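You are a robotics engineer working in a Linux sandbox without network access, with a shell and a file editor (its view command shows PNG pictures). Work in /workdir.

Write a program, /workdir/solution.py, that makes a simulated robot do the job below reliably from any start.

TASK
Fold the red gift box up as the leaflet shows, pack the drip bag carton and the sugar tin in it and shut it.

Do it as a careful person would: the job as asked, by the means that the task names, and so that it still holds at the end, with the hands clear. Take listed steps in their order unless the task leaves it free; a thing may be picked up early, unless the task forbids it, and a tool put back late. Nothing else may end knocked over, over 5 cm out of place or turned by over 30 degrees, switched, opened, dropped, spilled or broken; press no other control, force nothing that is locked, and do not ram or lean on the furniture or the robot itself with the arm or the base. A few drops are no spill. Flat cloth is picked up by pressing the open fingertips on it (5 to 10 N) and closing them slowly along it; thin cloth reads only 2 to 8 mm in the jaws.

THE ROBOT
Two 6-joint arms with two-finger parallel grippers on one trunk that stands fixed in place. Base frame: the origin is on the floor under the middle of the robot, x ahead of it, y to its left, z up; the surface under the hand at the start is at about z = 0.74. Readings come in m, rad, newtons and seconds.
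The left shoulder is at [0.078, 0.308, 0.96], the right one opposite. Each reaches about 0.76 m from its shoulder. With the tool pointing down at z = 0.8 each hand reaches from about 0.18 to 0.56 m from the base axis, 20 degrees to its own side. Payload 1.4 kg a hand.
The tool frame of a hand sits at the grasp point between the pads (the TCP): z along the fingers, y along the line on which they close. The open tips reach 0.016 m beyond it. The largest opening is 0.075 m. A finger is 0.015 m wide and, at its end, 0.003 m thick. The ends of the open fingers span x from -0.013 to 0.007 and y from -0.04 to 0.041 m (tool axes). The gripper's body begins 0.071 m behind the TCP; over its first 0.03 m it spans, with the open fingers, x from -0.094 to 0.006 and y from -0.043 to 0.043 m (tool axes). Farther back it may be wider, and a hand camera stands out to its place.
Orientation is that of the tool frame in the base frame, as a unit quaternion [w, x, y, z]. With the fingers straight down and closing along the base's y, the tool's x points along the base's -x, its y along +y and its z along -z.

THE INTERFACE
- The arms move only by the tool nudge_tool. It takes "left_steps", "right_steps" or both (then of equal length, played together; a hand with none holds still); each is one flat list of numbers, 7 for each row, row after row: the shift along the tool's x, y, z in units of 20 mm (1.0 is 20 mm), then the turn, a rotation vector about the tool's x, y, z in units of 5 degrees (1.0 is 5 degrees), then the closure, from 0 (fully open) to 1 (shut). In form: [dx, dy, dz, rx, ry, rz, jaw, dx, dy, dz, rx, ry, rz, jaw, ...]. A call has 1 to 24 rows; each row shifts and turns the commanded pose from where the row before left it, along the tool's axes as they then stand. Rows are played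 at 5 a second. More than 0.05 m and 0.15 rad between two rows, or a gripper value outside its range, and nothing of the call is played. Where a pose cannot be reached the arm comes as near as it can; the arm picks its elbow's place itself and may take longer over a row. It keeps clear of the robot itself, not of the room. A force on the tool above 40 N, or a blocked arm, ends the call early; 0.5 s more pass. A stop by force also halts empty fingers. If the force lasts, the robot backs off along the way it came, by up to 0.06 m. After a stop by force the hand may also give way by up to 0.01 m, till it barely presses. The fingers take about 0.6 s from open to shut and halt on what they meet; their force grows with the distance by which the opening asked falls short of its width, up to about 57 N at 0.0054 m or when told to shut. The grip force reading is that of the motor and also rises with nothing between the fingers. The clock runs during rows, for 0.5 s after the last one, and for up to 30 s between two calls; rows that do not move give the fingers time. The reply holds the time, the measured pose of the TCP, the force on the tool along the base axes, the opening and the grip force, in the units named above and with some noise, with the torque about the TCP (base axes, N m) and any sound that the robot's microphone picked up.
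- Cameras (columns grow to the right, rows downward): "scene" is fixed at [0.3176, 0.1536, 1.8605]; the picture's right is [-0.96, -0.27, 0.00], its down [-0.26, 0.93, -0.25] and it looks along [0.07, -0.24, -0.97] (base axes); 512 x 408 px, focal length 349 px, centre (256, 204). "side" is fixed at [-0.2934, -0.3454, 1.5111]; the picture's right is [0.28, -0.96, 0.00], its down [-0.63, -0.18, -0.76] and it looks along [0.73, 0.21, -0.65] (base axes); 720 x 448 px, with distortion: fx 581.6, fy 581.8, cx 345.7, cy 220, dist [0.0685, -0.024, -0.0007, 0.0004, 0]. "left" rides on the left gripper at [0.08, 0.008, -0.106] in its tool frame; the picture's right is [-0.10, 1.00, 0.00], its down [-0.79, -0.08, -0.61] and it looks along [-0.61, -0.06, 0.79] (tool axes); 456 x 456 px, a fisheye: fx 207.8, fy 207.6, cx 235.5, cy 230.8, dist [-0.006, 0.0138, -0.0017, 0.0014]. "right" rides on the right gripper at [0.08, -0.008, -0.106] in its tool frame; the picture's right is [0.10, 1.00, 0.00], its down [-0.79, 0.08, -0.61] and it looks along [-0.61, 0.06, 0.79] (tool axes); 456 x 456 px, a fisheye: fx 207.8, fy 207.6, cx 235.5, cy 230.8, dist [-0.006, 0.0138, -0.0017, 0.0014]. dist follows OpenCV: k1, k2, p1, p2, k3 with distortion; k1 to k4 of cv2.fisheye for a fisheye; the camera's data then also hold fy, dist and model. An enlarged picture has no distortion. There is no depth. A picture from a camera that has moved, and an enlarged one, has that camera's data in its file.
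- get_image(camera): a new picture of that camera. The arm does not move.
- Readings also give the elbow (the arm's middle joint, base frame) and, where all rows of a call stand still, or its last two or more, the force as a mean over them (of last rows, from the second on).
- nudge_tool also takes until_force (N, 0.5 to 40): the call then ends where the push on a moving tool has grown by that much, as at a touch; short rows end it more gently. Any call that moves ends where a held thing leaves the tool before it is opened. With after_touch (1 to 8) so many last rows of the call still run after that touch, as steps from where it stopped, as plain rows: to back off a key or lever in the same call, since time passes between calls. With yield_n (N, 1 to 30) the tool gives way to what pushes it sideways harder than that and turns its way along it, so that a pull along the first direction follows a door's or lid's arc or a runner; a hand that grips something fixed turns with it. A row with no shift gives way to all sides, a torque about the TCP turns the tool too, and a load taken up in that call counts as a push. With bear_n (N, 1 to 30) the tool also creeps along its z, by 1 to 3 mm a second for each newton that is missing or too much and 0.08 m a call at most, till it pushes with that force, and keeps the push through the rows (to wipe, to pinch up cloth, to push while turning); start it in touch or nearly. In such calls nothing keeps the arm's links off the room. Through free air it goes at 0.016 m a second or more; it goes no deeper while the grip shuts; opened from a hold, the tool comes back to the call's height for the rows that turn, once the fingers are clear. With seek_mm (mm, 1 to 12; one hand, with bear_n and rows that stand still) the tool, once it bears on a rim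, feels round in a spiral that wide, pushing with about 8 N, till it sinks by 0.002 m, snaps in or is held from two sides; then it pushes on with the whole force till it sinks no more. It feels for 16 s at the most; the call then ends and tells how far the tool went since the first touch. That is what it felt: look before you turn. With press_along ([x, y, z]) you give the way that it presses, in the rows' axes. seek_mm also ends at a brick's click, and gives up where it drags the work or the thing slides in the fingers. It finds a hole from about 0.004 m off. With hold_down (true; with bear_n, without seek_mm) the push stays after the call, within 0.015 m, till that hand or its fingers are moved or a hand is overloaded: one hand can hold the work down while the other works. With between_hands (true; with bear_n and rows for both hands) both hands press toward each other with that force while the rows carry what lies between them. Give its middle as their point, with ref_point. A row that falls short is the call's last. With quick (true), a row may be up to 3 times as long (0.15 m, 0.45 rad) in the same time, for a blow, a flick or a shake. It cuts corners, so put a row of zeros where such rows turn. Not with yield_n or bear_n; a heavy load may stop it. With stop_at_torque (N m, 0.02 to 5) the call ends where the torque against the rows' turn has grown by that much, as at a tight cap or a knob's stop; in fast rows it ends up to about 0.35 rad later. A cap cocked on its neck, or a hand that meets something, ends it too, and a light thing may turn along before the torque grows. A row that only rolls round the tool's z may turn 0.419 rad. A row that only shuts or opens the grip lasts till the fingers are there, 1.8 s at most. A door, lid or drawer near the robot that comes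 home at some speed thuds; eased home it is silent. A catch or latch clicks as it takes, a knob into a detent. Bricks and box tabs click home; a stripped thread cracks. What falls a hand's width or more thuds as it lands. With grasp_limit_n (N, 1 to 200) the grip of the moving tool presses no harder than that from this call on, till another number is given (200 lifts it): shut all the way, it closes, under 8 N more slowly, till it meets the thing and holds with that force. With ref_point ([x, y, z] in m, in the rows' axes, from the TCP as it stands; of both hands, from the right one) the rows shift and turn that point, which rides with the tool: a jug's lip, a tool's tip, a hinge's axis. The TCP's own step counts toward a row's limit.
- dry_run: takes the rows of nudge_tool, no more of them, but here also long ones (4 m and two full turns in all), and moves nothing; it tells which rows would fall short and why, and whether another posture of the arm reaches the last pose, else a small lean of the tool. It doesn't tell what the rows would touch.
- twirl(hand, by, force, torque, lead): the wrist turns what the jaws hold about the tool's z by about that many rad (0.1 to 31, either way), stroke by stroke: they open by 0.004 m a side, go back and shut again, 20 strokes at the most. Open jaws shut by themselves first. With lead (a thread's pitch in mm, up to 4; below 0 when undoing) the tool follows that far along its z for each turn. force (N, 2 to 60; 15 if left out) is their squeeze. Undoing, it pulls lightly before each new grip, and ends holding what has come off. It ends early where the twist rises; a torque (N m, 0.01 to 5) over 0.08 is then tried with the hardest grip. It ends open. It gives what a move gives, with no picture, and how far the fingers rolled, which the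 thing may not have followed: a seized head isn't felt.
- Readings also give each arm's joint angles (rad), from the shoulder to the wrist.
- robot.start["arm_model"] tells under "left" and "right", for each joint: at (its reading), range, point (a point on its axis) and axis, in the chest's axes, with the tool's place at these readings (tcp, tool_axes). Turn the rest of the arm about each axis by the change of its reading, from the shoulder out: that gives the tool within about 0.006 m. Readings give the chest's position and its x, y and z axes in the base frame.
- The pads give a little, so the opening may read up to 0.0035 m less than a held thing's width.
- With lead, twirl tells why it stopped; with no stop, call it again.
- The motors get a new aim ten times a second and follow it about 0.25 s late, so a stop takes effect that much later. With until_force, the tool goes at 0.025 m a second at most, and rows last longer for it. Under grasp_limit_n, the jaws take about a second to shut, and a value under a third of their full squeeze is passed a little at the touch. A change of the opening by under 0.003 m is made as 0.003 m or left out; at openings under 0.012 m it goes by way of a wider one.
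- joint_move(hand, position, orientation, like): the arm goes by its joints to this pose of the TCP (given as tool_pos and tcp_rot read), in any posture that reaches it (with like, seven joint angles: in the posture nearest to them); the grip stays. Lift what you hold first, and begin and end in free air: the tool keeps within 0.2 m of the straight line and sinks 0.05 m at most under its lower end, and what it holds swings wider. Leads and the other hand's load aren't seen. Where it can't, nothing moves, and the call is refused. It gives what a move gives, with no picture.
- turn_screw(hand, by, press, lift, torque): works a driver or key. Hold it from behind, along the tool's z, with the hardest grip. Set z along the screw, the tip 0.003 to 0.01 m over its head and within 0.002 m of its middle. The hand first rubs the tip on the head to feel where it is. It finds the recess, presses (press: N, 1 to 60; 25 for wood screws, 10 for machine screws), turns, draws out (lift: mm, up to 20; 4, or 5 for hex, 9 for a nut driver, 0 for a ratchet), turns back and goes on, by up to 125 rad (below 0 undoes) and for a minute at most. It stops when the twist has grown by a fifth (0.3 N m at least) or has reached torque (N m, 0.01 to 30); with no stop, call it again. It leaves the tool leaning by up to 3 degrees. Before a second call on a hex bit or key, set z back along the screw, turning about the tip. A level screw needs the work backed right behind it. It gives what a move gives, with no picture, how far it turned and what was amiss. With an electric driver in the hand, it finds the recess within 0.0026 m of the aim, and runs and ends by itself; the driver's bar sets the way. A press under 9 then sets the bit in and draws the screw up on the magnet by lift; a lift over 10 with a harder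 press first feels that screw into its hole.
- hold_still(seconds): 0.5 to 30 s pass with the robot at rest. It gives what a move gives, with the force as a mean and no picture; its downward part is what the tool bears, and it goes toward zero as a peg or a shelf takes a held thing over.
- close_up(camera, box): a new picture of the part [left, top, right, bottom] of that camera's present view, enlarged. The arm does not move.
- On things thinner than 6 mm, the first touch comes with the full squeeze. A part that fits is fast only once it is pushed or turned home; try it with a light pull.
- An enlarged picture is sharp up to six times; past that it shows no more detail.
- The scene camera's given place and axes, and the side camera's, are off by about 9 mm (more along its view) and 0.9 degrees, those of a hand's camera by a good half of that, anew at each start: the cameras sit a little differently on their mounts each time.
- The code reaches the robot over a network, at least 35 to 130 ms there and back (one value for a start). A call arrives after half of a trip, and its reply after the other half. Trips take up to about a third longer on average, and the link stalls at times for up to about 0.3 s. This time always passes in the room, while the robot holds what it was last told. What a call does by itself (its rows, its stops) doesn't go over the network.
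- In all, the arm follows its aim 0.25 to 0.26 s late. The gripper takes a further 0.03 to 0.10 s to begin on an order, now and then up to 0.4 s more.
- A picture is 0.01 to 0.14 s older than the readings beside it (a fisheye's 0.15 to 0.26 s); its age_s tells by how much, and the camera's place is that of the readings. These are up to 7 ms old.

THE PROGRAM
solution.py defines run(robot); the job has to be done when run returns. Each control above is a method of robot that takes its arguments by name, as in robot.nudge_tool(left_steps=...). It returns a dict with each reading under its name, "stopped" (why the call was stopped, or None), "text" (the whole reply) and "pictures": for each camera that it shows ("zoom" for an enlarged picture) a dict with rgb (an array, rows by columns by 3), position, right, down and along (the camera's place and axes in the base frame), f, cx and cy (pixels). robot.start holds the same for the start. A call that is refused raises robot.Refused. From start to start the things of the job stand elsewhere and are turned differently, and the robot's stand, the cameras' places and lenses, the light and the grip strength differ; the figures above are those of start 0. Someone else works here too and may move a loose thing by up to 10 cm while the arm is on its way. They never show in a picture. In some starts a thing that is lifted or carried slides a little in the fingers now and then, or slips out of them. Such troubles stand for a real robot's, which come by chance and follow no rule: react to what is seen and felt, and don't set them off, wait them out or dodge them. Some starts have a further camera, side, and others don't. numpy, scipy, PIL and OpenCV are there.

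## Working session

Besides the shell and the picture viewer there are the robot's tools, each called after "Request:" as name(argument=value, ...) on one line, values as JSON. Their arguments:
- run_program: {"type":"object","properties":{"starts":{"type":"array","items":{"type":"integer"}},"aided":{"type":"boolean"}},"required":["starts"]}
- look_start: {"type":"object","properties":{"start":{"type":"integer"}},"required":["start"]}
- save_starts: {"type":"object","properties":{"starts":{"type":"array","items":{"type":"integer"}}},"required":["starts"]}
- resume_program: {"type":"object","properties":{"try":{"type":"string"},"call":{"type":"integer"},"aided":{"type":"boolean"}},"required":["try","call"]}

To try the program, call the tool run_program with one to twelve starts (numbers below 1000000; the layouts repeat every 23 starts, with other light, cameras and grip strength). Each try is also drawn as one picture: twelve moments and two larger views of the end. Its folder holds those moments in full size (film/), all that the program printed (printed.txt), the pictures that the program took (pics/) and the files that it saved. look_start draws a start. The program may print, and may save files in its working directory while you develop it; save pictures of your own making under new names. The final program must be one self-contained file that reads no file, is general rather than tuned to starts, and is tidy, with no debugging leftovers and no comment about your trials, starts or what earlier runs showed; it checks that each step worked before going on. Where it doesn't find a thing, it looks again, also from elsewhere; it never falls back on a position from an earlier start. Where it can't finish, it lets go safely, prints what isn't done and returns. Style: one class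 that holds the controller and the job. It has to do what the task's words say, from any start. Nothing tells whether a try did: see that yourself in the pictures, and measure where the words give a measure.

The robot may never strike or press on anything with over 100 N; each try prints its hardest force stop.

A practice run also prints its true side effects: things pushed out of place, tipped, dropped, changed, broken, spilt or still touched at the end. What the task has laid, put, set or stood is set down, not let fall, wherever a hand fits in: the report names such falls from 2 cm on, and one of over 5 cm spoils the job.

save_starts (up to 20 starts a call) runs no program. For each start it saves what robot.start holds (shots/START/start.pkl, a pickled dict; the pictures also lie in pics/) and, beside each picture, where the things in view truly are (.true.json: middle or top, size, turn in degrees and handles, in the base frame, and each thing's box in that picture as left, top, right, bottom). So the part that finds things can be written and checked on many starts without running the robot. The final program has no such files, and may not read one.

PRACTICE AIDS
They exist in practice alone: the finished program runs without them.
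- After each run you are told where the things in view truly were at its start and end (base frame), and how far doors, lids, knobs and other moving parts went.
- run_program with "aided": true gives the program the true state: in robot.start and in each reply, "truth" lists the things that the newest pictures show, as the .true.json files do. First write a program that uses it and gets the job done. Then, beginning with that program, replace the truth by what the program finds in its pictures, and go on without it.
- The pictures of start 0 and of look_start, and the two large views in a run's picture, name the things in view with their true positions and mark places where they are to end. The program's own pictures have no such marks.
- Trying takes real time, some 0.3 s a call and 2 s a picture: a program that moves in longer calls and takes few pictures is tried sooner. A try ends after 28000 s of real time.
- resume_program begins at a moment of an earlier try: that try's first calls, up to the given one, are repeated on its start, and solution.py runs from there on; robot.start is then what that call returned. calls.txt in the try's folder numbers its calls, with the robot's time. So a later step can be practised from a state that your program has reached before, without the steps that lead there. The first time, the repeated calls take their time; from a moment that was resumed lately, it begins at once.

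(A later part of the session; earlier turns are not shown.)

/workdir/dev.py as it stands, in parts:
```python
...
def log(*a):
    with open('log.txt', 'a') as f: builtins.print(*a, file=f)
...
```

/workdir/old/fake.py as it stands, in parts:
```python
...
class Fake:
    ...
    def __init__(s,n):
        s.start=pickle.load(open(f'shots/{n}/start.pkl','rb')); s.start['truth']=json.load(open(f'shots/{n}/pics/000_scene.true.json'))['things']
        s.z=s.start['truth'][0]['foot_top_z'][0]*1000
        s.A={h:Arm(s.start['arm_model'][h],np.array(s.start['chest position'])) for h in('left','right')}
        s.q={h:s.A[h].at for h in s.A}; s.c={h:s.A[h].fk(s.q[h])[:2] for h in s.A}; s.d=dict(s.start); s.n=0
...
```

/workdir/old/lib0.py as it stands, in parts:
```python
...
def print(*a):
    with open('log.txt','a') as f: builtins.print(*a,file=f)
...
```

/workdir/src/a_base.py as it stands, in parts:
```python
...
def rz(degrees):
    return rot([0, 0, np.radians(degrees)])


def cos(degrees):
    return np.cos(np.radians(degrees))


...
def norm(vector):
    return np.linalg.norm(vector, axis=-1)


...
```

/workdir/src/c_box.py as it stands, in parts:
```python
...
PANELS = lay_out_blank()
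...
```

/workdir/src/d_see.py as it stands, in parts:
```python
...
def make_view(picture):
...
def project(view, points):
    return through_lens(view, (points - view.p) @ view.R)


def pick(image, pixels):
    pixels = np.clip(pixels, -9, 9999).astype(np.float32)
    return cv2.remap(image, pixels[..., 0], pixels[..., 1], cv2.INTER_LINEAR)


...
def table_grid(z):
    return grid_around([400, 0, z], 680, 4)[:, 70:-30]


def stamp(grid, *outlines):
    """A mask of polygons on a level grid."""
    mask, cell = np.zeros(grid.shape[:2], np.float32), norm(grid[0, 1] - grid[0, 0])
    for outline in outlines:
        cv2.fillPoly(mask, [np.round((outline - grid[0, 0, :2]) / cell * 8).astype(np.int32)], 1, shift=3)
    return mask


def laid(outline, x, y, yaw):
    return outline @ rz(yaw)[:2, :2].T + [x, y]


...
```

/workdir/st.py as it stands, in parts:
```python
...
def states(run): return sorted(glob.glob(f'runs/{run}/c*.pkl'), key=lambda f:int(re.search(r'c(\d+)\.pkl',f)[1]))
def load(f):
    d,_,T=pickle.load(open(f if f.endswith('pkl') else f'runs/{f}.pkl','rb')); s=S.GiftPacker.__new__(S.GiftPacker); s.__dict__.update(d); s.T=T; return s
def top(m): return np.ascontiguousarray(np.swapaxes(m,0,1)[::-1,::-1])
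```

```bash
cd /workdir && cat src/i_sides.py; cat dev.py; cat st.py; cat t2.py
```

```text
    # ------------------------------------------------------------ ears and side walls

    def sided(self, arm, camera, toward, lean):
        """A turn of the right hand at the box's right side, or its mirror image for the left."""
        return self.hand(*[90 + (90 - angle) * arm.sign for angle in (camera, toward)], lean)

    def beside(self, arm, x, y, z):
        """A point of the box frame, with x toward this arm's side."""
        return self.at(-arm.sign * x, y, z)

    def expect(self, arm, **angles):
        self.box.update({f'{arm.name} {name}'.replace('_', ' '): angle for name, angle in angles.items()})

    def stand_by(self, arm, height=110):
        self.move(arm, *self.rise(arm, height), way(self.beside(arm, 200, -20, height + 10)))

    def hold_floor(self, arm, press=15, brace=0):
        p, R = self.beside(arm, 35, 8, HALF + 3), self.sided(arm, -15, -30, 37)
        self.hold_down(arm, p, R, (brace * arm.sign, 0, -press), 100)

    def ear_turn(self, arm, wall, angle=0):
        if wall == 'front':
            return self.sided(arm, -158, 3, 32)
        return self.sided(arm, *[np.interp(angle, [0, 80], ends) for ends in ((-113, -158), (-20, -48), (63, 42))])

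    def ear_is_in(self, arm, wall):
        return self.box[f'{arm.name} {wall} ear'] >= 72

    def fold_ears(self, attempt, arm):
        self.hold_floor(self.other(arm))
        for wall, sign in (('back', 1), ('front', -1)):
            if not self.ear_is_in(arm, wall):
                self.move(arm, *self.reach(arm, self.beside(arm, 115, 112 * sign, 18), self.ear_turn(arm, wall)),
                          way(self.beside(arm, 119, 65 * sign, 16), step=12))
                self.overfold(arm, f'{arm.name} {wall} ear', 36, 69 * sign, lambda a: self.ear_turn(arm, wall, a),
                              start=-5, goal=150 + 5 * attempt, force=1.5, dwell=5)

    def is_plumb(self, wall):
        """A wall that leans in is in the way of the sides' tops. One that leans out holds its ears too high."""
        return 84.5 < self.box[wall] < 90.5

    def elbow_room(self, arm):
        """How much bare table there is behind the box on an arm's side."""
        return (self.bare_table * stamp(table_grid(0), oblong(300, 200) + self.beside(arm, 330, 270, 0)[:2])).sum()

    def set_walls(self, attempt):
        """Nudges the walls upright. Each kind of nudge is corrected by what came of it the last time."""
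        arm = max(self.arms, key=self.elbow_room)
        self.hold_floor(self.other(arm))
        for wall in ('back', 'front'):
            now = self.box[wall]
            if wall in self.nudged:
                self.nudge_aims[wall, self.nudged.pop(wall)] += np.clip(87.5 - now, -2.5, 2.5)
            if self.is_plumb(wall):
                continue
            face = np.sign(88 - now)
            radius, aside, *turn = NUDGES[wall, face]

            def touching(angle, force=0.):
                return self.against(wall, angle, radius, -arm.sign * aside, self.sided(arm, *turn), force, 4, face)

            clear = touching(now - 18 * face)
            self.move(arm, *self.reach(arm, clear.p, clear.R))
            self.trace(arm, touching(now - 5 * face), *[touching(self.nudge_aims[wall, face], 1.2 + 1.2 * face)] * 5)
            self.move(arm, clear, way(clear.p - 80 * clear.R[:, 2], step=20))
            self.box[wall], self.nudged[wall] = 88, face

    def across_side(self, arm, x, z, lean, opening, force=(0, 0), step=7):
        """A waypoint that puts the inner finger's tip at a place in the side wall's cross section."""
        R = rz(self.box['yaw']) @ ry(-arm.sign * lean) @ tool(-90, -90, 28)
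        p = self.beside(arm, x + opening / 2 * cos(lean), -8, z - opening / 2 * sin(lean))
        return way(p, R, opening, self.along(-arm.sign * force[0], 0, force[1]), step)

    def under_side(self, arm, *angles, inset=0):
        radii = np.interp(angles, [10, 20, 35, 50], [108, 103, 99, 97]) - inset
        return [self.across_side(arm, 96 + r * cos(a), r * sin(a), 38, max(0, a - 35), (-sin(a), cos(a)))
                for a, r in zip(angles, radii)]

    def over_side(self, arm, angle, radius, push, draw=0):
        """A waypoint that bends a side's upper part to this slope, about the top of its upright outer wall."""
        x, z = 93 + radius * cos(angle) + 2 * sin(angle), 59 + radius * sin(angle) - 2 * cos(angle)
        lean, above = np.interp(angle, [180, 220, 245], [38, 24, 8]), angle < 180
        force = (draw * cos(angle) - push * sin(angle)) * above, push * cos(angle) + draw * sin(angle)
        return self.across_side(arm, x, z, lean, max((99 - x) / cos(lean), 50 * above), force, 5)

    def curl(self, arm):
        return self.box[f'{arm.name} top'] + self.box[f'{arm.name} inner']

    def slant_side(self, attempt, arm):
        self.hold_floor(self.other(arm), 21, 3)
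        self.lift_edge(arm, f'{arm.name} outer', 123, -40, -90, 28, 8.2 + min(attempt, 3))
        self.expect(arm, top=5, inner=8)

    def fold_side(self, attempt, arm):
        if self.box[f'{arm.name} outer'] < 80 or not self.clicked:
            self.clicked = False
            self.roll_side(arm)
            self.latch_side(arm)
        self.seat_side(arm)

    def roll_side(self, arm):
        self.hold_floor(self.other(arm))
        if self.box[f'{arm.name} outer'] < 30:
            self.raise_side(arm)
        if self.curl(arm) < 60:
            self.curl_side(arm)
        else:
            self.iron_side(arm)
        self.expect(arm, outer=51, top=55, inner=63)
        self.move(arm, *[self.over_side(arm, angle, 25, 5.7) for angle in (191, 206, 220)])
        self.wait(8)
        self.move(arm, *[self.over_side(arm, *point, 4, 2) for point in ((225, 32), (235, 36), (245, 36))])

    def raise_side(self, arm):
        """Scoops a slanting side up. It springs back half way."""
        above = self.across_side(arm, 235, 20, 38, 0, step=20)
        self.move(arm, *self.over(arm, above.p, above.R, 0, 70), above)
        self.move(arm, self.across_side(arm, 235, 6, 38, 0, step=12), self.across_side(arm, 208, 6, 38, 0, step=5),
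                  *self.under_side(arm, 10, 20, 35, 50, 65, 80, 92, 100, 80, 60, 45, 35))
        self.expect(arm, outer=48)

    def curl_side(self, arm):
        """Pushes a half raised side upright and bends it over the ears."""
        start = self.under_side(arm, 30)[0]
        if norm(arm.p - start.p) > 30:
            self.move(arm, *self.reach(arm, start.p + self.along(-40 * arm.sign, 0), start.R), start)
        self.move(arm, *self.under_side(arm, 35, 50, 65, 80, 92, inset=13))
        self.move(arm, *[self.over_side(arm, angle, 25, push) for angle, push in np.linspace((105, 2), (177, 4.5), 6)])

    def iron_side(self, arm):
        """Pushes a curled side upright with one finger, and presses its ridge flat with the other's pad."""
        points = [self.across_side(arm, 96 + 48 * cos(angle) - 60 * cos(38), 48 * sin(angle) + 60 * sin(38), 38, 60)
                  for angle in (32, 45, 60, 75, 90)]
        self.move(arm, *self.reach(arm, points[0].p, points[0].R, 60), *points)
        self.move(arm, *[self.across_side(arm, 73, z, 58, 44, force, 5)
                         for z, force in ((80, (-2, 0)), (54, (-3, -2)), (52, (-7, -29)))])
        self.wait(8)

    def latch_side(self, arm):
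        """Squeezes a side's tabs over their slots, and draws them in with a light grip.

        The hand is canted a little, so that the inner finger bears on the foot of the inner wall.
        """
        self.move(self.other(arm), way(force=-4 * UP, step=10))
        for cant, press in ((-3, 21), (-3, 29), (-5, 31), (0, 31)):
            self.move(arm, self.across_side(arm, 66, 11, 0, 31, (0, -3), 4), way(rest=2))
            self.move(arm, *[self.across_side(arm, x, 11, lean, gap, step=4)
                             for x, lean, gap in ((74, 0, 22), (82, 0, 14), (90, cant, 0))],
                      way(rest=5), grasp_limit_n=200)
            off = dot(self.felt(arm) - arm.p, self.along(1, 0)) * self.along(1, 0)
            for share in (1, .8, .62, .43) if self.gap(arm) < 11 else ():
                self.move(arm, way(force=-press * UP, step=8, rest=4), grasp_limit_n=share * press)
            self.move(arm, way(arm.p + off, step=12))
            if self.clicked:
                break
        self.move(arm, way(opening=30, rest=5))
        self.move(arm, way(arm.p + 64 * UP, step=12), grasp_limit_n=200)
        self.box.update(x=self.box['x'] + off[0], y=self.box['y'] + off[1])

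    def seat_side(self, arm):
        """Presses a side's tabs home by its ridge."""
        ridge = self.beside(arm, 88, 0, 61)
        self.move(arm, *self.over(arm, ridge, self.sided(arm, -130, -60, 20), 0, 85), way(ridge + 14 * UP, rest=3))
        self.settle(arm)
        self.move(arm, way(arm.p - 13 * UP, step=4), way(force=-23 * UP, step=6))
        missed = self.felt(arm)[2] < ridge[2] - 14
        self.move(arm, way(step=10), way(arm.p + 30 * UP, step=10))
        if missed or not self.clicked:
            raise Setback('the tabs are not home')
        self.latched.add(arm.name)
        self.expect(arm, outer=90, top=90, inner=90, front_ear=90, back_ear=90)


# ================================================================ DEV ONLY
import pickle, sys, time, builtins, traceback, glob, copy
sys.path.insert(0, '/workdir')
np.set_printoptions(suppress=True, linewidth=220, precision=1)
def log(*a):
    with open('log.txt', 'a') as f: builtins.print(*a, file=f)
TN = {'front wall': 'front', 'back wall': 'back', 'lid': 'lid', 'tuck flap': 'tuck'}
for _s in ('left', 'right'):
    for _a, _b in (('front ear', 'front ear'), ('back ear', 'back ear'), ('outer wall', 'outer'), ('wall top', 'top'), ('inner wall', 'inner'), ('lid wing', 'wing')): TN[f'{_s} {_a}'] = f'{_s} {_b}'
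def short(n): return ''.join(w[0] for w in n.split()).upper() if ' ' in n else n
class Proxy:
    def __init__(s, robot): s._r = robot; s.n = 0; s.start = robot.start; s.Refused = robot.Refused; s.T = {}; s.heard = []; s.note(robot.start)
    raw = []
    def note(s, r):
        s.raw = s.raw[-3:] + [np.asarray(p['rgb']) for p in r.get('pictures', {}).values()]
        for t in r.get('truth', []): s.T[TN.get(t['name'].replace('red gift box ', ''), t['name'])] = t
        if r.get('stopped'): log('   STOPPED', s.n, r['stopped'])
        for l in r.get('text', '').split('\n'):
            if 'short' in l: log('   SHORT', s.n, l[:5], l[l.find('('):][:90])
            if re.search('click|thud|sound|heard|crack', l): log('   HEARD', s.n, l[:160])
    def __getattr__(s, k):
        def f(**kw):
            s.n += 1; r = getattr(s._r, k)(**kw); s.note(r); return r
        return f
class Dev(GiftPacker):
    verbose = False
    def angles(s): return {k: t['now'] for k, t in s.robot.T.items() if 'now' in t and k in PANELS}
    def tell(s, *a):
        T = s.robot.T; b = T.get('red gift box'); pose = ''
        if b and hasattr(s, 'gauge'): pose = 'dbox %s' % (np.r_[rz(-s.box['yaw']) @ (np.array(b['centre']) * 1000 + s.gauge[:3] - s.at(0, 0)), wrap(b['yaw'] + s.gauge[3] - s.box['yaw']), b['tilt']].round().astype(int))
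        if pose == getattr(s, 'oldpose', ''): pose = ''
        else: s.oldpose = pose
        A = s.angles(); old = getattr(s, 'told', {}); s.told = {k: v if abs(v - old.get(k, 0)) > .9 else old.get(k, 0) for k, v in A.items()}
        log(f'[{s.robot.n}]', *a, pose, ' '.join(f'{short(k)}={v:.0f}' for k, v in sorted(A.items()) if abs(v - old.get(k, 0)) > .9))
    def set_gauge(s):
        b = s.robot.T.get('red gift box')
        if b: s.gauge = np.r_[s.at(0, 0) - np.array(b['centre']) * 1000, wrap(s.box['yaw'] - b['yaw'])]; log('gauge', s.gauge)
    def cheat(s): s.box.update(s.angles())
    def relocate(s):
        b = s.robot.T['red gift box']; x, y, _ = np.array(b['centre']) * 1000 + s.gauge[:3]; s.box.update(x=x, y=y, yaw=b['yaw'] + s.gauge[3]); s.cheat()
    aid = True; looks = 0
    def calibrate(s, st): super().calibrate(st); s.set_gauge(); s.tell('cal', [len(x.sights) for x in s.sessions], 'real %.0f' % (time.time() - T0))
    def view_from(s, *a):
        v = super().view_from(*a); w = copy.copy(v); w.image = cv2.imencode('.png', s.robot.raw[-1])[1]; s.robot.views = getattr(s.robot, '__dict__').get('views', [])[-11:] + [w]; return v
    def look(s):
        s.robot.views = []; guess = dict(s.box); seen = s.seen = getattr(s, 'seen', None) or dict(s.box); s.looks += 1
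        try: super().look()
        finally:
            b = s.robot.T.get('red gift box'); truth = dict(s.box); n = len(s.robot.views); o = f'views={n} ' if n > 3 else ''
            if b:
                x, y, _ = np.array(b['centre']) * 1000 + s.gauge[:3]; truth.update(s.angles(), x=x, y=y, yaw=b['yaw'] + s.gauge[3])
                o += ' '.join(f'{short(k)}={s.box[k]:.0f}/{truth[k]:.0f}' for k in truth if abs(wrap(s.box[k] - truth[k])) > dict(x=3, y=3, yaw=2, front=2.6, back=2.6, lid=4).get(k, 25 if k[-3:] in ('top', 'ner') else 12 if 'wing' in k else 7))
            else: o += '%.0f,%.0f,%.0f ' % (s.box['x'], s.box['y'], s.box['yaw']) + ' '.join(f'{short(k)}={s.box[k]:.0f}' for k in PANELS if abs(s.box[k] - seen[k]) > 2.5)
            if o: log('  LOOK', o)
            pickle.dump((s.robot.views[-3:], guess, truth, s.goal, seen), open(f'look{s.looks:02}.pkl', 'wb'))
    def spot(s, thing, arm, p):
        ok = super().spot(thing, arm, p); t = s.robot.T.get(thing.name)
        if t and ok:
            p, yaw = s.places[thing.name]; e = np.r_[((p - np.array(t['centre']) * 1000 - s.gauge[:3]) @ rz(t['yaw']))[:2], wrap(yaw - t['yaw'] - s.gauge[3], 180)]
            if abs(e).max() > 5: log('   spot', thing.name[:4], arm and arm.name, e.round())
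        if not ok: log('   spot FAILED', thing.name, arm and arm.name)
        return ok
    def achieve(s, goal, reached, step, *a, **k):
        def logged(attempt, *a):
            s.goal = goal; s.save(f'c{s.robot.n}', f'>> {step.__name__} {attempt or ""}'); step(attempt, *a)
        super().achieve(goal, reached, logged, *a, **k)
    def wait(s, t):
        super().wait(t)
        if t > 1: s.tell('  dwell')
    def pinch(s, arm): super().pinch(arm); s.tell('  pinch %.1f' % s.gap(arm))
    def loc(s, p): return rz(-s.box['yaw']) @ (p - s.at(0, 0))
    def order(s, arm):
        r = super().order(arm); m = solve(arm, arm.p, arm.R, arm.q)[1]
        if m > 3 and m > getattr(s, 'miss', (0,))[0]: s.miss = (int(m), arm.name, arm.p.round().tolist(), arm.q.round(2).tolist())
        return r
    def play(s, plans, **kw):
        ok = super().play(plans, **kw)
        if hasattr(s, 'miss'): log('   IK MISS', s.robot.n, s.miss); del s.miss
        if s.verbose: s.tell(*[f'{a.name[0]} {s.loc(a.p).round().astype(int)} e{(s.loc(s.felt(a)) - s.loc(a.p)).round().astype(int)} F{(rz(-s.box["yaw"]) @ s.push(a)).round().astype(int)} o{s.gap(a):.0f}' for a, _ in plans])
        return ok
    split = False
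    def move(s, arm, *points, **kw):
        if not s.split: return super().move(arm, *points, **kw)
        k = next((i for i, p in enumerate(points) if p.step <= s.split), len(points) - 1)
        return all([GiftPacker.move(s, arm, *points[:k + 1], **kw)] + [GiftPacker.move(s, arm, p, **kw) for p in points[k + 1:]])
    def shot(s, p=(0, 0, 40), r=170):
        v = s.side; P = s.at(*p); s.enlarged('side', v, project(v, P), r * v.focus[0] / norm(P - v.p))
    def save(s, name, note='SAVED'):
        d = copy.deepcopy({k: v for k, v in s.__dict__.items() if k not in ('robot', 'reading', 'verbose', 'split')})
        for v in [v for x in d['sessions'] for _, v, _ in x.sights] + [z[0] for a in d['arms'] for z in a.sightings]: v.image = None
        for v in [d['scene'], d['side']] + [a.view for a in d['arms']]:
            if v: v.image = np.zeros(v.image.shape[:2], bool)
        pickle.dump((d, s.robot.n, s.robot.T), open(f'{name}.pkl', 'wb')); s.tell(''); log(note)
T0 = time.time()
def begin(robot, state=None):
    P = Proxy(robot)
    if state is None:
        s = Dev(P); s.side = make_view(robot.start['pictures']['side']) if 'side' in robot.start['pictures'] else None; return s
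    run, name = state.split('/')
    d, P.n, T = pickle.load(open(glob.glob(f'/workdir/runs/{run}*/{name}.pkl')[0], 'rb')); P.T = {**T, **P.T}
    s = Dev.__new__(Dev); s.__dict__.update(d); s.robot = P; s.reading = robot.start; s.seen = dict(s.box)
    for a in s.arms:
        if len(a.aim) == 2: a.aim = a.sent = (*a.aim, a.opening)
    return s
def run(robot):
    try: main(robot)
    except Exception: log('\n'.join(l[:150] for l in traceback.format_exc().split('\n') if not l.startswith('    '))[-700:])
def need(s, name, lo, hi):
    v = s.angles()[name]
    if not lo <= v <= hi: s.shot(); raise Trouble(f'{name}={v}')
def watch(*names, split=False):
    for n in names:
        def f(s, *a, _o=getattr(Dev, n), **k):
            s.verbose, s.split = True, split
            try: return _o(s, *a, **k)
            finally: s.verbose = s.split = False
        f.__name__ = n; setattr(Dev, n, f)
import pickle, glob, re, numpy as np, solution as S, cv2
np.set_printoptions(suppress=True, precision=0, linewidth=200)
def states(run): return sorted(glob.glob(f'runs/{run}/c*.pkl'), key=lambda f:int(re.search(r'c(\d+)\.pkl',f)[1]))
def load(f):
    d,_,T=pickle.load(open(f if f.endswith('pkl') else f'runs/{f}.pkl','rb')); s=S.GiftPacker.__new__(S.GiftPacker); s.__dict__.update(d); s.T=T; return s
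def top(m): return np.ascontiguousarray(np.swapaxes(m,0,1)[::-1,::-1])
from chk import *
import sys
LF={15:([683,-389,874],-108),0:([640,-488,876],-119),4:([778,-48,876],-86)}
class F2(Fake):
    def order(s,arm):
        r=super().order(arm); X,N=s.pts(arm)
        for k,(c,yaw) in LF.items():
            Y=(X-c)@rz(yaw); at=s.in_box_frame(arm.p).round().astype(int).tolist()
            d=norm(np.maximum(abs(Y)-[210,96,132],0)); i=d.argmin()
            if d[i]<15: s.note(f'{arm.name[0]} bbox{k}',d[i],f'{N[i]}{at}{X[i].round()}')
            Z=(Y-[0,-96,-132])@rx(60)-[0,148,0]; d=norm(np.maximum(abs(Z)-[210,148,2],0)); i=d.argmin()
            if d[i]<40: s.note(f'{arm.name[0]} sheet{k}',d[i],f'{N[i]}{at}')
        return r
    def tell(s,*a):
        w={k:v for k,v in s.worst.items() if 'bbox' in k or 'sheet' in k or 'IK' in k}
        if w: print(a[0],'|','; '.join(f'{k} {v[0]} {v[1]}' for k,v in w.items()))
        s.reset()
if __name__=='__main__':
  for hx,sg in ((405,-1),):
    s=fake('094_start130/c226'); s.__class__=F2
    s.hind,s.fore=s.arms[::sg]; s.home=dict(x=hx,y=0,yaw=-90); s.box.update(x=max(hx,420),y=-50*sg,yaw=90-90*sg)
    def do(f,*a,watch=[]):
        s.watch=watch; f(0,*a); s.park(*sorted(s.arms,key=lambda a:norm(a.force))); s.tell(f.__name__)
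    do(s.slant_lid); do(s.raise_front); do(s.push_front_over); do(s.draw_back_up); do(s.push_back_over); do(s.turn_box)
    for a in s.arms: do(s.fold_ears,a,watch=LID)
    for w in (78,94): s.box.update(front=w,back=w); do(s.set_walls,watch=LID+['right front ear','right back ear'])
    for a in s.arms[::-1]: do(s.slant_side,a,watch=LID); do(s.fold_side,a,watch=LID)
    for a in s.arms: do(s.fold_wing,a)
    do(s.fold_tuck); do(s.shut_lid)
```

```bash
cd /workdir && cat main.tmp; cat t3.py | head -40; cat t4.py | head -60; ls runs | tail -20; ls shots | tr '\n' ' '; cat S; cat R
```

```text
def main(robot):
    s=begin(robot); s.work(); s.tell('END t=%.0f real %.0f'%(s.reading['t'],time.time()-T0))
from st import *
import sys
done=set(); out=[]
for r in sorted(glob.glob('runs/0[789]*'))[::-1]:
    try: L=open(r+'/log.txt').read()
    except: continue
    m=re.search(r'\[(\d+)\][^\n]*\n>> drag_blank \n',L); n=int(r.split('start')[1])%23
    if not m or n in done: continue
    done.add(n); s=load(f'{r}/c{m[1]}.pkl'); cs=[]
    for k in range(12):
        if s.lies_at(s.sideways,15,6): break
        poses=[s.on_the_way(s.sideways,x) for x in np.linspace(0,1,17)]; sp,c=s.choose_spots(poses); cs.append(int(c))
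        s.box=s.on_the_way(poses[max(c,2)-1],.8)
    out.append((n,cs))
print(*sorted(out))
from chk import *
import re
done=set(); rooms=[]
for r in sorted(glob.glob('runs/0[789]*'))[::-1]:
    try: L=open(r+'/log.txt').read()
    except: continue
    m=re.search(r'\[(\d+)\][^\n]*\n>> drag_blank \n',L); n=int(r.split('start')[1])%23
    if not m or n in done: continue
    done.add(n); s=fake(f'{r[5:]}/c{m[1]}')
    for k in range(12):
        if s.lies_at(s.sideways,15,6): break
        poses=[s.on_the_way(s.sideways,x) for x in np.linspace(0,1,17)]; sp,c=s.choose_spots(poses); s.drag_blank(0); s.park(*s.arms)
        s.box=s.on_the_way(poses[max(c,2)-1],.8)
    s.worst={k:v for k,v in s.worst.items() if not ('IK' in k and v[0]>-14) and v[0]<15}
    s.tell(n); s.box.update(s.home); rooms.append(max(s.arms,key=s.elbow_room).name[0])
print(*rooms)
094_start135
094_start137
094_start92
095_start116
096_start116
097_start116
097_start130
097_start138
097_start140
097_start141
097_start142
097_start144
097_start146
097_start151
097_start152
097_start156
097_start159
098_start156
099_start156
100_start156
0 1 10 11 12 13 14 15 16 17 18 19 2 20 21 22 3 4 5 6 7 8 9 #!/bin/bash
# ./S run start [from] [to] : compact log
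sed -n "/${3:-.}/,/${4:-NEVER}/p" /workdir/runs/$1_start$2/log.txt | sed 's/stopped in //; s/; the commanded pose.*//; s/^\[[0-9]*\] *dwell/~/; s/  */ /g; s/ $//' | cut -c1-150 | tr '\n' '|' | sed 's/|>>/\n>>/g'; echo
#!/bin/bash
# ./R run : retries per start
for d in /workdir/runs/$1_start*; do echo -n "${d##*start}: "; grep -E "^>> [a-z_]+ [0-9]" $d/log.txt | grep -v drag_blank | sed 's/>> //' | tr '\n' ','; echo " | short $(grep -c SHORT $d/log.txt) stop $(grep -c STOPPED $d/log.txt) views $(grep -c views= $d/log.txt)"; done
```

```bash
cd /workdir && ./mk - < main.tmp; python - <<'E'
from st import *
ims=[]
for f in sorted(glob.glob('runs/09[247]_start*')):
    r=f.split('/')[1]; n=int(re.search(r'start(\d+)',r)[1])
    ss=states(r)
    if not ss: continue
    s=load(ss[0]); e=load(ss[-1])
    L=s.T.get('leaflet'); L2=e.T.get('leaflet')
    print(r,n%23,np.array(L['centre'])*1000,L['yaw'],L.get('size'),'moved',np.linalg.norm(np.array(L2['centre'])-L['centre'])*1000//1,'side',s.hind.sign, 'home',s.home['x'], [ (k,(np.array(v['centre'])*1000).round()[:2].tolist()) for k,v in s.T.items() if 'now' not in v and k not in('leaflet','red gift box','drip bag carton','sugar tin')])
E
```

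```text
Traceback (most recent call last):
  File "<stdin>", line 9, in <module>
TypeError: 'NoneType' object is not subscriptable
```

```bash
cd /workdir && python - <<'E'
from st import *
import json
for n in range(23):
    T={t['name']:t for f in glob.glob(f'shots/{n}/pics/*.true.json') for t in (lambda j: j if isinstance(j,list) else j.get('things',j))(json.load(open(f)))}
    L=T.get('leaflet'); b=T['red gift box']
    c=np.array(L['centre'])*1000; R=S.rz(L['yaw']); sz=np.array(L['size'])*1000
    foot=[(c+R@[x,-sz[1]/2,0])[:2].round().astype(int).tolist() for x in (-sz[0]/2,sz[0]/2)]
    print(n,'side',1 if S.cos(b['yaw'])>0 else -1,'yaw',round(b['yaw']),'foot',foot,[ (k[:8],(np.array(v['centre'])*1000).round().astype(int)[:2].tolist()) for k,v in T.items() if 'now' not in v and k not in('leaflet',) and 'centre' in v and 'red gift box ' not in k])
E
```

```text
0 side -1 yaw -97 foot [[657, -258], [454, -625]] [('red gift', [478, -76]), ('drip bag', [609, 228]), ('sugar ti', [293, -398])]Traceback (most recent call last):
  File "<stdin>", line 6, in <module>
TypeError: 'NoneType' object is not subscriptable
```

```bash
cd /workdir && python - <<'E'
from st import *
import json
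seen={}
for f in sorted(glob.glob('runs/0[6789]*_start*')):
    r=f.split('/')[1]; n=int(re.search(r'start(\d+)',r)[1])%23
    ss=states(r)
    if not ss or n in seen and seen[n][0]: continue
    try: s=load(ss[0])
    except Exception as e: continue
    if s.box['back']>10: continue
    seen[n]=(s.T.get('leaflet'),s,r)
for n in sorted(seen):
    L,s,r=seen[n]; foot=None
    if L:
        c=np.array(L['centre'])*1000; R=S.rz(L['yaw']); sz=np.array(L['size'])*1000
        foot=[(c+R@[x,-sz[1]/2,0])[:2].round().astype(int).tolist() for x in (-sz[0]/2,sz[0]/2)]
    print(n,r,'side',s.hind.sign,'box',[round(s.box[k]) for k in ('x','y','yaw')],'home',s.home['x'],'foot',foot,[(np.array(v['centre'])*1000).round().astype(int)[:2].tolist() for k,v in s.T.items() if k in('drip bag carton','sugar tin')], [k for k,v in s.T.items() if 'now' not in v and k not in ('leaflet','red gift box','drip bag carton','sugar tin')])
E
```

```text
0 071_start46 side -1 box [471, -75, -97] home 400.0 foot [[657, -258], [454, -625]] [[609, 228], [293, -398]] ['red gift box inside']
1 097_start116 side 1 box [443, -11, -59] home 400.0 foot None [[507, 315], [461, -354]] ['red gift box inside']
2 071_start48 side 1 box [313, 0, -73] home 400.0 foot [[568, -82], [691, -484]] [[353, 331], [501, -225]] ['red gift box inside']
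3 071_start49 side -1 box [426, 62, -151] home 400.0 foot [[685, -116], [634, -533]] [[504, 302], [289, -351]] ['red gift box inside']
4 097_start142 side 1 box [344, 72, -51] home 400.0 foot None [[375, 367], [500, -230]] ['red gift box inside']
5 094_start120 side 1 box [435, -35, -60] home 412.0 foot None [[412, 249], [654, -212]] ['red gift box inside']
6 097_start144 side 1 box [519, -50, 65] home 400.0 foot None [[443, 302], [522, -341]] ['red gift box inside']
7 071_start53 side -1 box [475, -34, -168] home 400.0 foot [[687, -236], [665, -656]] [[461, 220], [384, -451]] ['red gift box inside']
8 097_start146 side 1 box [478, -79, 70] home 400.0 foot None [[408, 232], [644, -370]] ['red gift box inside']
9 092_start101 side 1 box [367, 35, -79] home 400.0 foot None [[294, 412], [476, -268]] ['red gift box inside']
10 094_start125 side -1 box [390, 72, -155] home 400.0 foot None [[296, 277], [332, -326]] ['red gift box inside']
11 094_start126 side 1 box [479, 12, 45] home 400.0 foot None [[363, 360], [417, -281]] ['red gift box inside']
12 077_start58 side 1 box [448, -40, -59] home 400.0 foot [[654, -197], [588, -612]] [[406, 241], [349, -364]] ['red gift box inside']
13 092_start105 side -1 box [432, -39, -131] home 400.0 foot [[656, -231], [583, -645]] [[416, 281], [420, -396]] ['red gift box inside']
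14 097_start152 side -1 box [488, -137, -118] home 450.0 foot None [[565, 169], [391, -475]] ['red gift box inside']
15 077_start61 side -1 box [309, -67, -125] home 400.0 foot [[637, -157], [514, -559]] [[386, 316], [406, -397]] ['red gift box inside']
16 094_start131 side 1 box [475, 73, -87] home 400.0 foot None [[386, 417], [488, -264]] ['red gift box inside']
17 094_start132 side -1 box [457, 37, -118] home 400.0 foot None [[445, 295], [560, -330]] ['red gift box inside']
18 097_start156 side 1 box [382, 15, -37] home 400.0 foot None [[378, 374], [557, -220]] ['red gift box inside']
19 094_start134 side -1 box [465, -129, -102] home 426.0 foot None [[622, 164], [400, -504]] ['red gift box inside']
20 094_start135 side -1 box [402, -44, -139] home 400.0 foot None [[358, 250], [383, -338]] ['red gift box inside']
21 097_start159 side -1 box [459, -25, -107] home 400.0 foot None [[478, 310], [367, -343]] ['red gift box inside']
22 094_start137 side 1 box [458, 82, -86] home 400.0 foot None [[508, 422], [518, -292]] ['red gift box inside']
```

```bash
cd /workdir && cat > lay.py <<'E'
from st import *
def layouts():
    seen={}
    for f in sorted(glob.glob('runs/0[789]*_start*'))[::-1]:
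        r=f.split('/')[1]; n=int(re.search(r'start(\d+)',r)[1])%23
        ss=states(r)
        if not ss or n in seen: continue
        s=load(ss[0])
        if s.box['back']>10 or s.box['front']>10: continue
        s.run=r; s.L=next((t for t in (load(x).T.get('leaflet') for x in ss) if t),None)
        seen[n]=s
    return [seen[n] for n in sorted(seen)]
E
python - <<'E'
from lay import *
ims=[]
for n,s in enumerate(layouts()):
    st=pickle.load(open(f'shots/{n}/start.pkl','rb')); v=S.make_view(st['pictures']['scene']); g=S.table_grid(741)
    im=S.pick(v.image,S.project(v,g)).clip(0,255).astype(np.uint8)
    def outline(m,c):
        cv2.drawContours(im,cv2.findContours((m>0).astype(np.uint8),cv2.RETR_LIST,cv2.CHAIN_APPROX_NONE)[0],-1,c,1)
    outline(s.table,(0,0,255)); outline(s.bare_table,(0,255,0))
    p=s.sideways; outline(S.stamp(g,*[S.laid(q.outline,p['x'],p['y'],p['yaw']) for q in S.PANELS.values()]),(255,0,255))
    im=top(im); cv2.putText(im,str(n),(5,20),0,.7,(255,255,0),2); ims.append(im)
ims.append(0*ims[0])
cv2.imwrite('v.png',np.vstack([np.hstack(ims[i:i+4]) for i in range(0,24,4)])[...,::-1]); print(ims[0].shape)
E
```

```text
(241, 341, 3)
```

View /workdir/v.png

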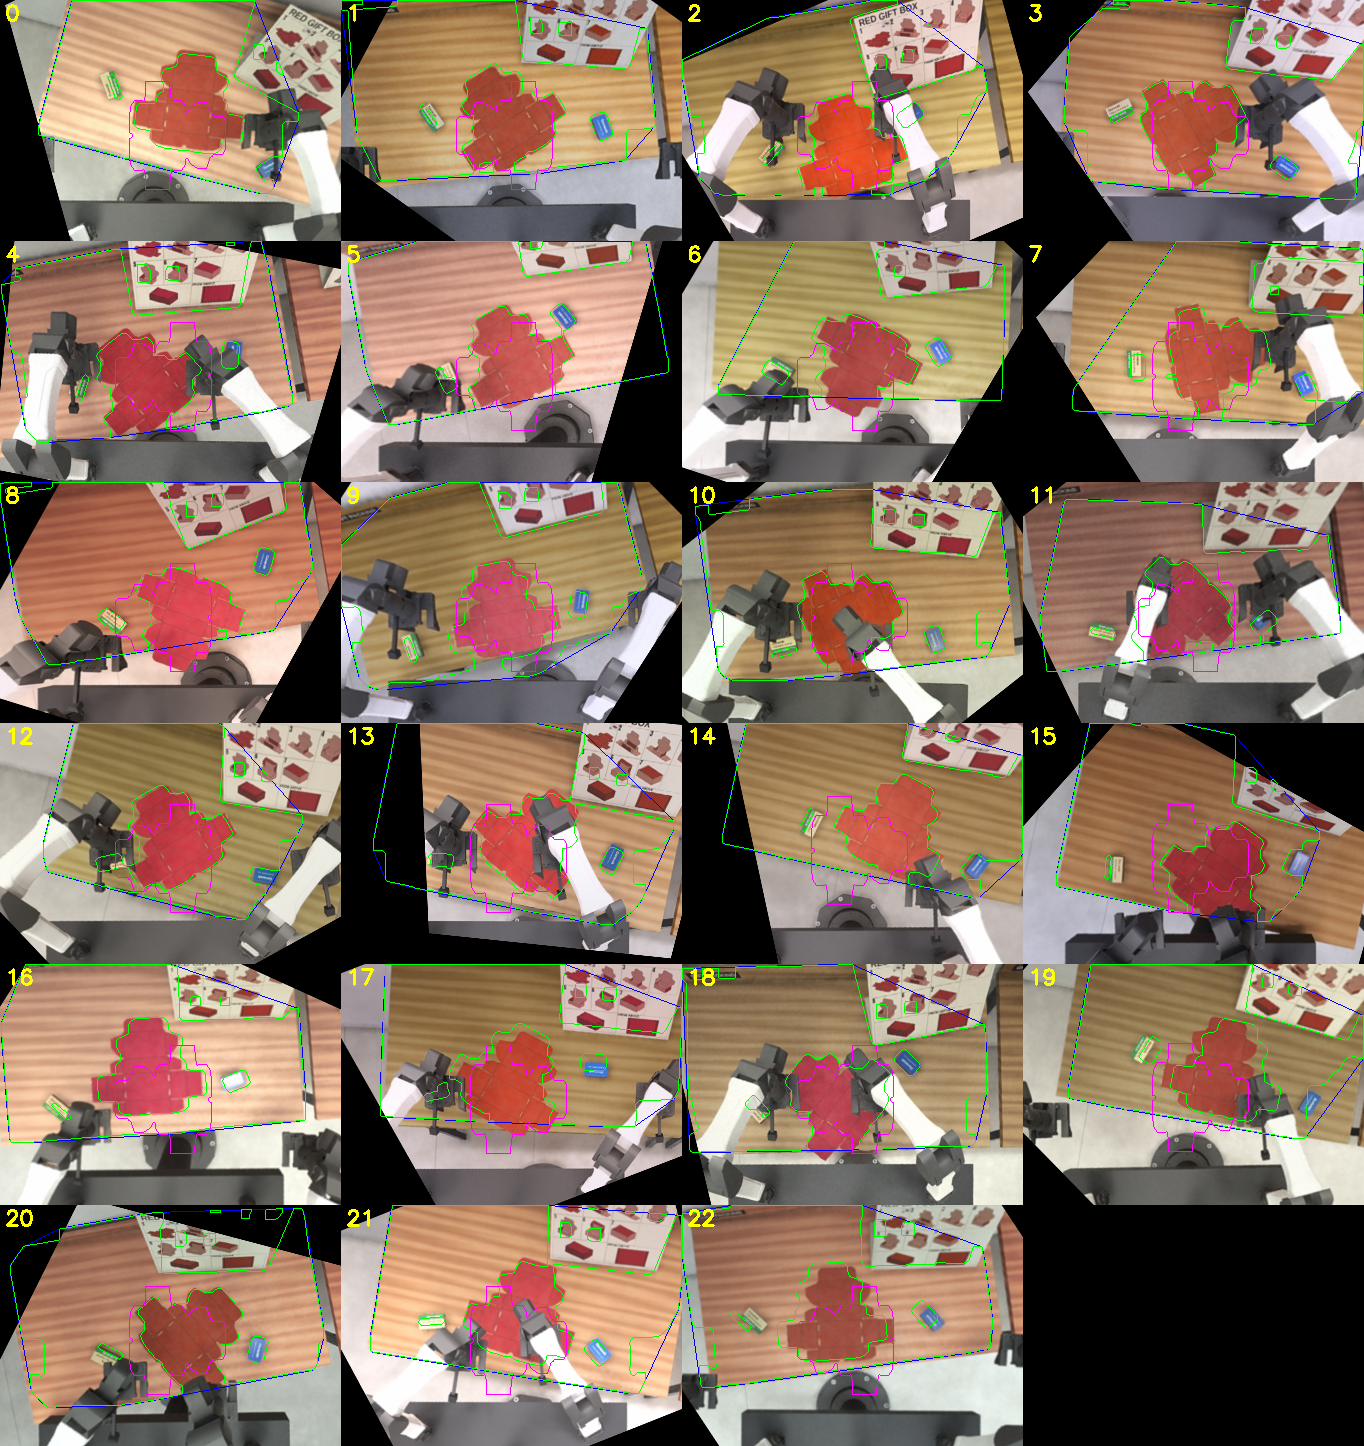

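```bash
cd /workdir && python - <<'E'
from st import *
for r in ('097_start140','092_start94','071_start48'):
    L=open(f'runs/{r}/log.txt').read(); last=None; print(r)
    for f in states(r):
        s=load(f); t=s.T.get('leaflet'); n=re.search(r'c(\d+)\.pkl',f)[1]
        m=re.search(r'\[%s\][^\n]*\n>> (\w+)'%n,L)
        if t:
            c=np.array(t['centre'])*1000; R=S.rz(t['yaw']); sz=np.array(t['size'])*1000
            foot=np.array([(c+R@[x,-sz[1]/2,0])[:2] for x in (-sz[0]/2,sz[0]/2)])
            if last is None or abs(foot-last).max()>2: print('  before',n,m and m[1],c[:2],round(t['yaw']),foot.ravel(),'box',[round(s.box[k]) for k in ('x','y','yaw')], s.places['sugar tin'][0][:2], s.places['sugar tin'][1]); last=foot
E
cat src/h_walls.py
```

```text
097_start140

    # ------------------------------------------------------------ ways to fold a panel

    def on_panel(self, name, angle, radius, aside=0.):
        """A point in a panel folded to this angle, the way from its crease to that point, and the way it folds."""
        panel = PANELS[name]
        R, t = frames({**self.box, name: angle})[name]
        return R @ (panel.crease + radius * panel.out + aside * abs(cross(panel.out, UP))) + t, R @ panel.out, R[:, 2]

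    def against(self, name, angle, radius, aside, R, force=0., step=6, face=1):
        """A waypoint at which the shut fingertips push on the outer (1) or inner (-1) face of a panel at this angle."""
        p, _, normal = self.on_panel(name, angle, radius, aside)
        return way(p - face * (HALF + abs(normal @ R[:, :2]) @ [6, 2.5]) * normal, R, 0, face * force * normal, step)

    def height(self, name):
        """How high a panel's far edge stands over the table."""
        return self.on_panel(name, self.box[name], PANELS[name].length)[0][2] - self.box['z']

    def hold_down(self, arm, p, R, force, height=90):
        self.move(arm, *self.over(arm, p, R, 0, height), way(p + 12 * UP, step=15), way(p, step=5),
                  way(force=self.along(*force), step=12))

    def lift_edge(self, arm, name, length, aside, camera, angle, push):
        """Sets a flat run of panels aslant: one finger's pad presses on its cut edge and rolls up with it."""
        out = self.on_panel(name, 0, length)[1]

        def at_edge(a, off=NONE, push=0., lift=0., step=5.):
            edge, radial, normal = self.on_panel(name, a, length, aside)
            R = tool(self.box['yaw'] + camera, azimuth(out), max(12 - a, -10))
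            finger = R[:, 1] * np.sign(R[:, 1] @ out) * 17
            return way(edge - HALF * normal - finger + off, R, 34, lift * normal - push * radial, step)

        landing = at_edge(0, 8 * out)
        self.move(arm, *self.over(arm, landing.p, landing.R, 34, 90), at_edge(0, 8 * out + 12 * UP, step=20))
        self.move(arm, landing, way(rest=2), at_edge(0, 8 * out, 0, -3), at_edge(0, NONE, 2, -2.5, 3),
                  at_edge(0, NONE, max(push, 7), -2.5))
        self.move(arm, at_edge(0, NONE, push, -1))
        give = (arm.p - self.felt(arm)) @ out
        for a in np.arange(4, angle + 1, 4):
            self.move(arm, at_edge(a, NONE, push, .5, 2.5))
            if (arm.p - self.felt(arm)) @ self.on_panel(name, a, 0)[1] > give + 5:
                break
        self.wait(10)
        self.move(arm, at_edge(a, NONE, 3, 0, 10), at_edge(a, 30 * out, step=15))

    def overfold(self, arm, name, radius, aside, turn, start, goal, force, dwell, increase=20.):
        """Pushes a panel round to well past its place, holds it there for its crease to set, and lets it back."""
        def touching(a, push=0., step=6):
            return self.against(name, a, radius, aside, turn(a), push, step)

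        self.move(arm, *[touching(*point) for point in np.linspace((start, force / 5), (goal - 25, force), 9)])
        for _ in range(12):
            normal = self.on_panel(name, goal - 10, 0)[2]
            short = np.degrees((touching(goal).p - self.felt(arm)) @ normal / radius)
            if short < 2 or force > 23:
                break
            force = np.clip(self.push(arm) @ normal + .5, force, force + increase)
            self.move(arm, touching(goal - max(0, short - 25), force, 4))
        self.wait(dwell)
        self.box[name] = .59 * goal
        self.move(arm, *[touching(goal - back, min(force, 5) * share, 8)
                         for back, share in ((10, .7), (25, .4), (40, .2), (55, 0), (70, 0), (85, 0))])

    def pinch(self, arm):
        """Shuts the fingers slowly on a panel."""
        self.move(arm, *[way(opening=opening) for opening in np.linspace(arm.opening, 0, 8)], way(rest=3))
        if not .6 < self.gap(arm) < 4.5:
            raise Setback('the fingers did not shut on one panel')

    # ------------------------------------------------------------ front and back wall, with the blank lying sideways

    def lengthwise(self, toward, lean):
        return self.hand(90 + 90 * self.hind.sign, toward, lean)

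    def slant_lid(self, attempt):
        self.hold_down(self.fore, self.at(0, 100, HALF), self.lengthwise(-90, 40), (0, 3, -24), 130)
        self.lift_edge(self.hind, 'lid', 156.6, 0, 90 + 90 * self.hind.sign, 32, 10 + attempt)
        self.box['lid'] = 7

    def raise_front(self, attempt):
        """Rocks the blank on the lid's crease so that the front wall lifts, takes that and bends it over."""
        fore, hind = self.fore, self.hind
        camera = 90 + 90 * hind.sign

        def gripped(tilt, angle, opening, back=0., step=10):
            crease = np.array([-20. * hind.sign, 54 - 108 * cos(tilt), 108 * sin(tilt)])
            p = crease + (26 + back) * np.array([0, -cos(angle), sin(angle)])
            R = rz(self.box['yaw']) @ rx(90 - angle) @ tool(camera, camera, 28)
            return way(self.at(*p), R, opening, step=step)

        if attempt:
            self.slant_lid(attempt)
        before, scoop = gripped(11.5, 28, 68, 75, 20), gripped(11.5, 28, 68)
        self.move(fore, *self.over(fore, before.p, before.R, 68, 90), before)
        self.hold_down(hind, self.at(0, 150, HALF), self.lengthwise(90, 20), (0, 0, -5))
        self.move(fore, way(scoop.p - self.along(0, 60), step=10), scoop)
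        self.park(hind)
        self.pinch(fore)
        self.move(fore, *[gripped(0, angle, 0) for angle in np.linspace(45, 125, 7)])
        self.wait(4)
        self.move(fore, *[gripped(0, angle, 0) for angle in (105, 85, 72)], way(opening=30, rest=4),
                  gripped(0, 72, 30, 60))
        self.box['front'] = 72

    def push_front_over(self, attempt):
        def turn(a):
            return self.lengthwise(-90, np.interp(a, [60, 130], [48, 25]))

        aside = -22 * self.hind.sign
        self.move(self.fore, *self.reach(self.fore, self.against('front', 40, 48, aside, turn(0)).p, turn(0)))
        self.hold_down(self.hind, self.at(aside, 36, HALF), self.lengthwise(90, 30), (0, 0, -18))
        self.overfold(self.fore, 'front', 48, aside, turn, start=50, goal=150 + 4 * attempt, force=4, dwell=8)
        self.box.update({'left front ear': -35, 'right front ear': -35})

    def draw_back_up(self, attempt):
        """Takes the tuck flap and draws the back wall upright by it. It springs back to about half of that."""
        hind, camera = self.hind, 90 + 90 * self.hind.sign

        def gripped(opening=0, pull=0., away=0., step=12, **angles):
            box = {**self.box, **angles}
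            R, t = frames(box)['tuck']
            turn = rz(box['yaw']) @ rx(max(box['back'] + box['lid'] + box['tuck'], 28) - 90) @ tool(camera, camera, 25)
            return way(R @ [0, 236, 0] + t - away * turn[:, 2], turn, opening, pull * (R[:, 1] + R[:, 2] / 2), step)

        self.hold_down(self.fore, self.at(0, -12, HALF), self.lengthwise(-90, 25), (0, 0, -22))
        back = self.box['back'] + max(0, self.box['z'] + 30 - gripped().p[2]) / 3.1
        before = gripped(60, away=70, step=20, back=back)
        self.move(hind, *self.over(hind, before.p, before.R, 60, 130), before,
                  way(gripped(back=back).p + self.along(0, 62), step=10), gripped(60, step=8, back=back))
        self.pinch(hind)
        self.move(hind, *[gripped(pull=3, back=a, lid=10, tuck=-3) for a in np.linspace(22, 92, 6)])
        self.wait(15)
        self.move(hind, *[gripped(back=a, lid=9, tuck=0) for a in (75, 60, 45)], way(opening=30, rest=4),
                  gripped(30, away=70, back=45, lid=9, tuck=0))
        self.box['back'] = 45

    def push_back_over(self, attempt):
        def turn(a):
            return self.lengthwise(90, np.interp(a, [60, 130], [63, 42]))

        self.hold_down(self.fore, self.at(0, -12, HALF), self.lengthwise(-90, 25), (0, 0, -22))
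        self.move(self.hind, way(self.at(0, 290, 90), turn(0), 0), way(self.at(0, 250, 36), step=20),
                  way(self.at(0, 130, 30), step=15))
        self.overfold(self.hind, 'back', 53, 0, turn, start=40, goal=155 + 4 * attempt, force=4, dwell=8)
        self.move(self.hind, way(self.at(0, 240, 50), step=15))
        self.box.update({'left back ear': -40, 'right back ear': -40, 'lid': -35})

    def turn_box(self, attempt):
        """Slides the box by its front wall to where it stands between the hands, its lid away from the robot."""
        arm = self.hind

        def gripped(share, opening=0, away=0., step=12):
            box = {**self.box, **{key: self.box[key] + share * wrap(self.home[key] - self.box[key], period)
                                  for key, period in (('x', 4000), ('y', 4000), ('yaw', 360))}}
            R = rz(box['yaw']) @ tool(90 + 90 * arm.sign, 90 + 90 * arm.sign, 35)
            return way(self.at(-25 * arm.sign, -55, 26, box) - away * R[:, 2], R, opening, step=step)

        above = gripped(0, 36, 70, 20)
        self.move(arm, way([300, 150 * arm.sign, self.box['z'] + 250], above.R, 36),
                  way([*gripped(0, away=130).p[:2], self.box['z'] + 240]), above, gripped(0, 36))
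        self.pinch(arm)
        self.move(arm, *map(gripped, np.linspace(0, 1, 7)[1:]))
        self.move(arm, way(opening=30, rest=4), gripped(1, 30, 80))
        self.box.update(self.home, z=self.box['z'])
        self.stand_by(arm)Traceback (most recent call last):
  File "<stdin>", line 10, in <module>
KeyError: 'sugar tin'
```

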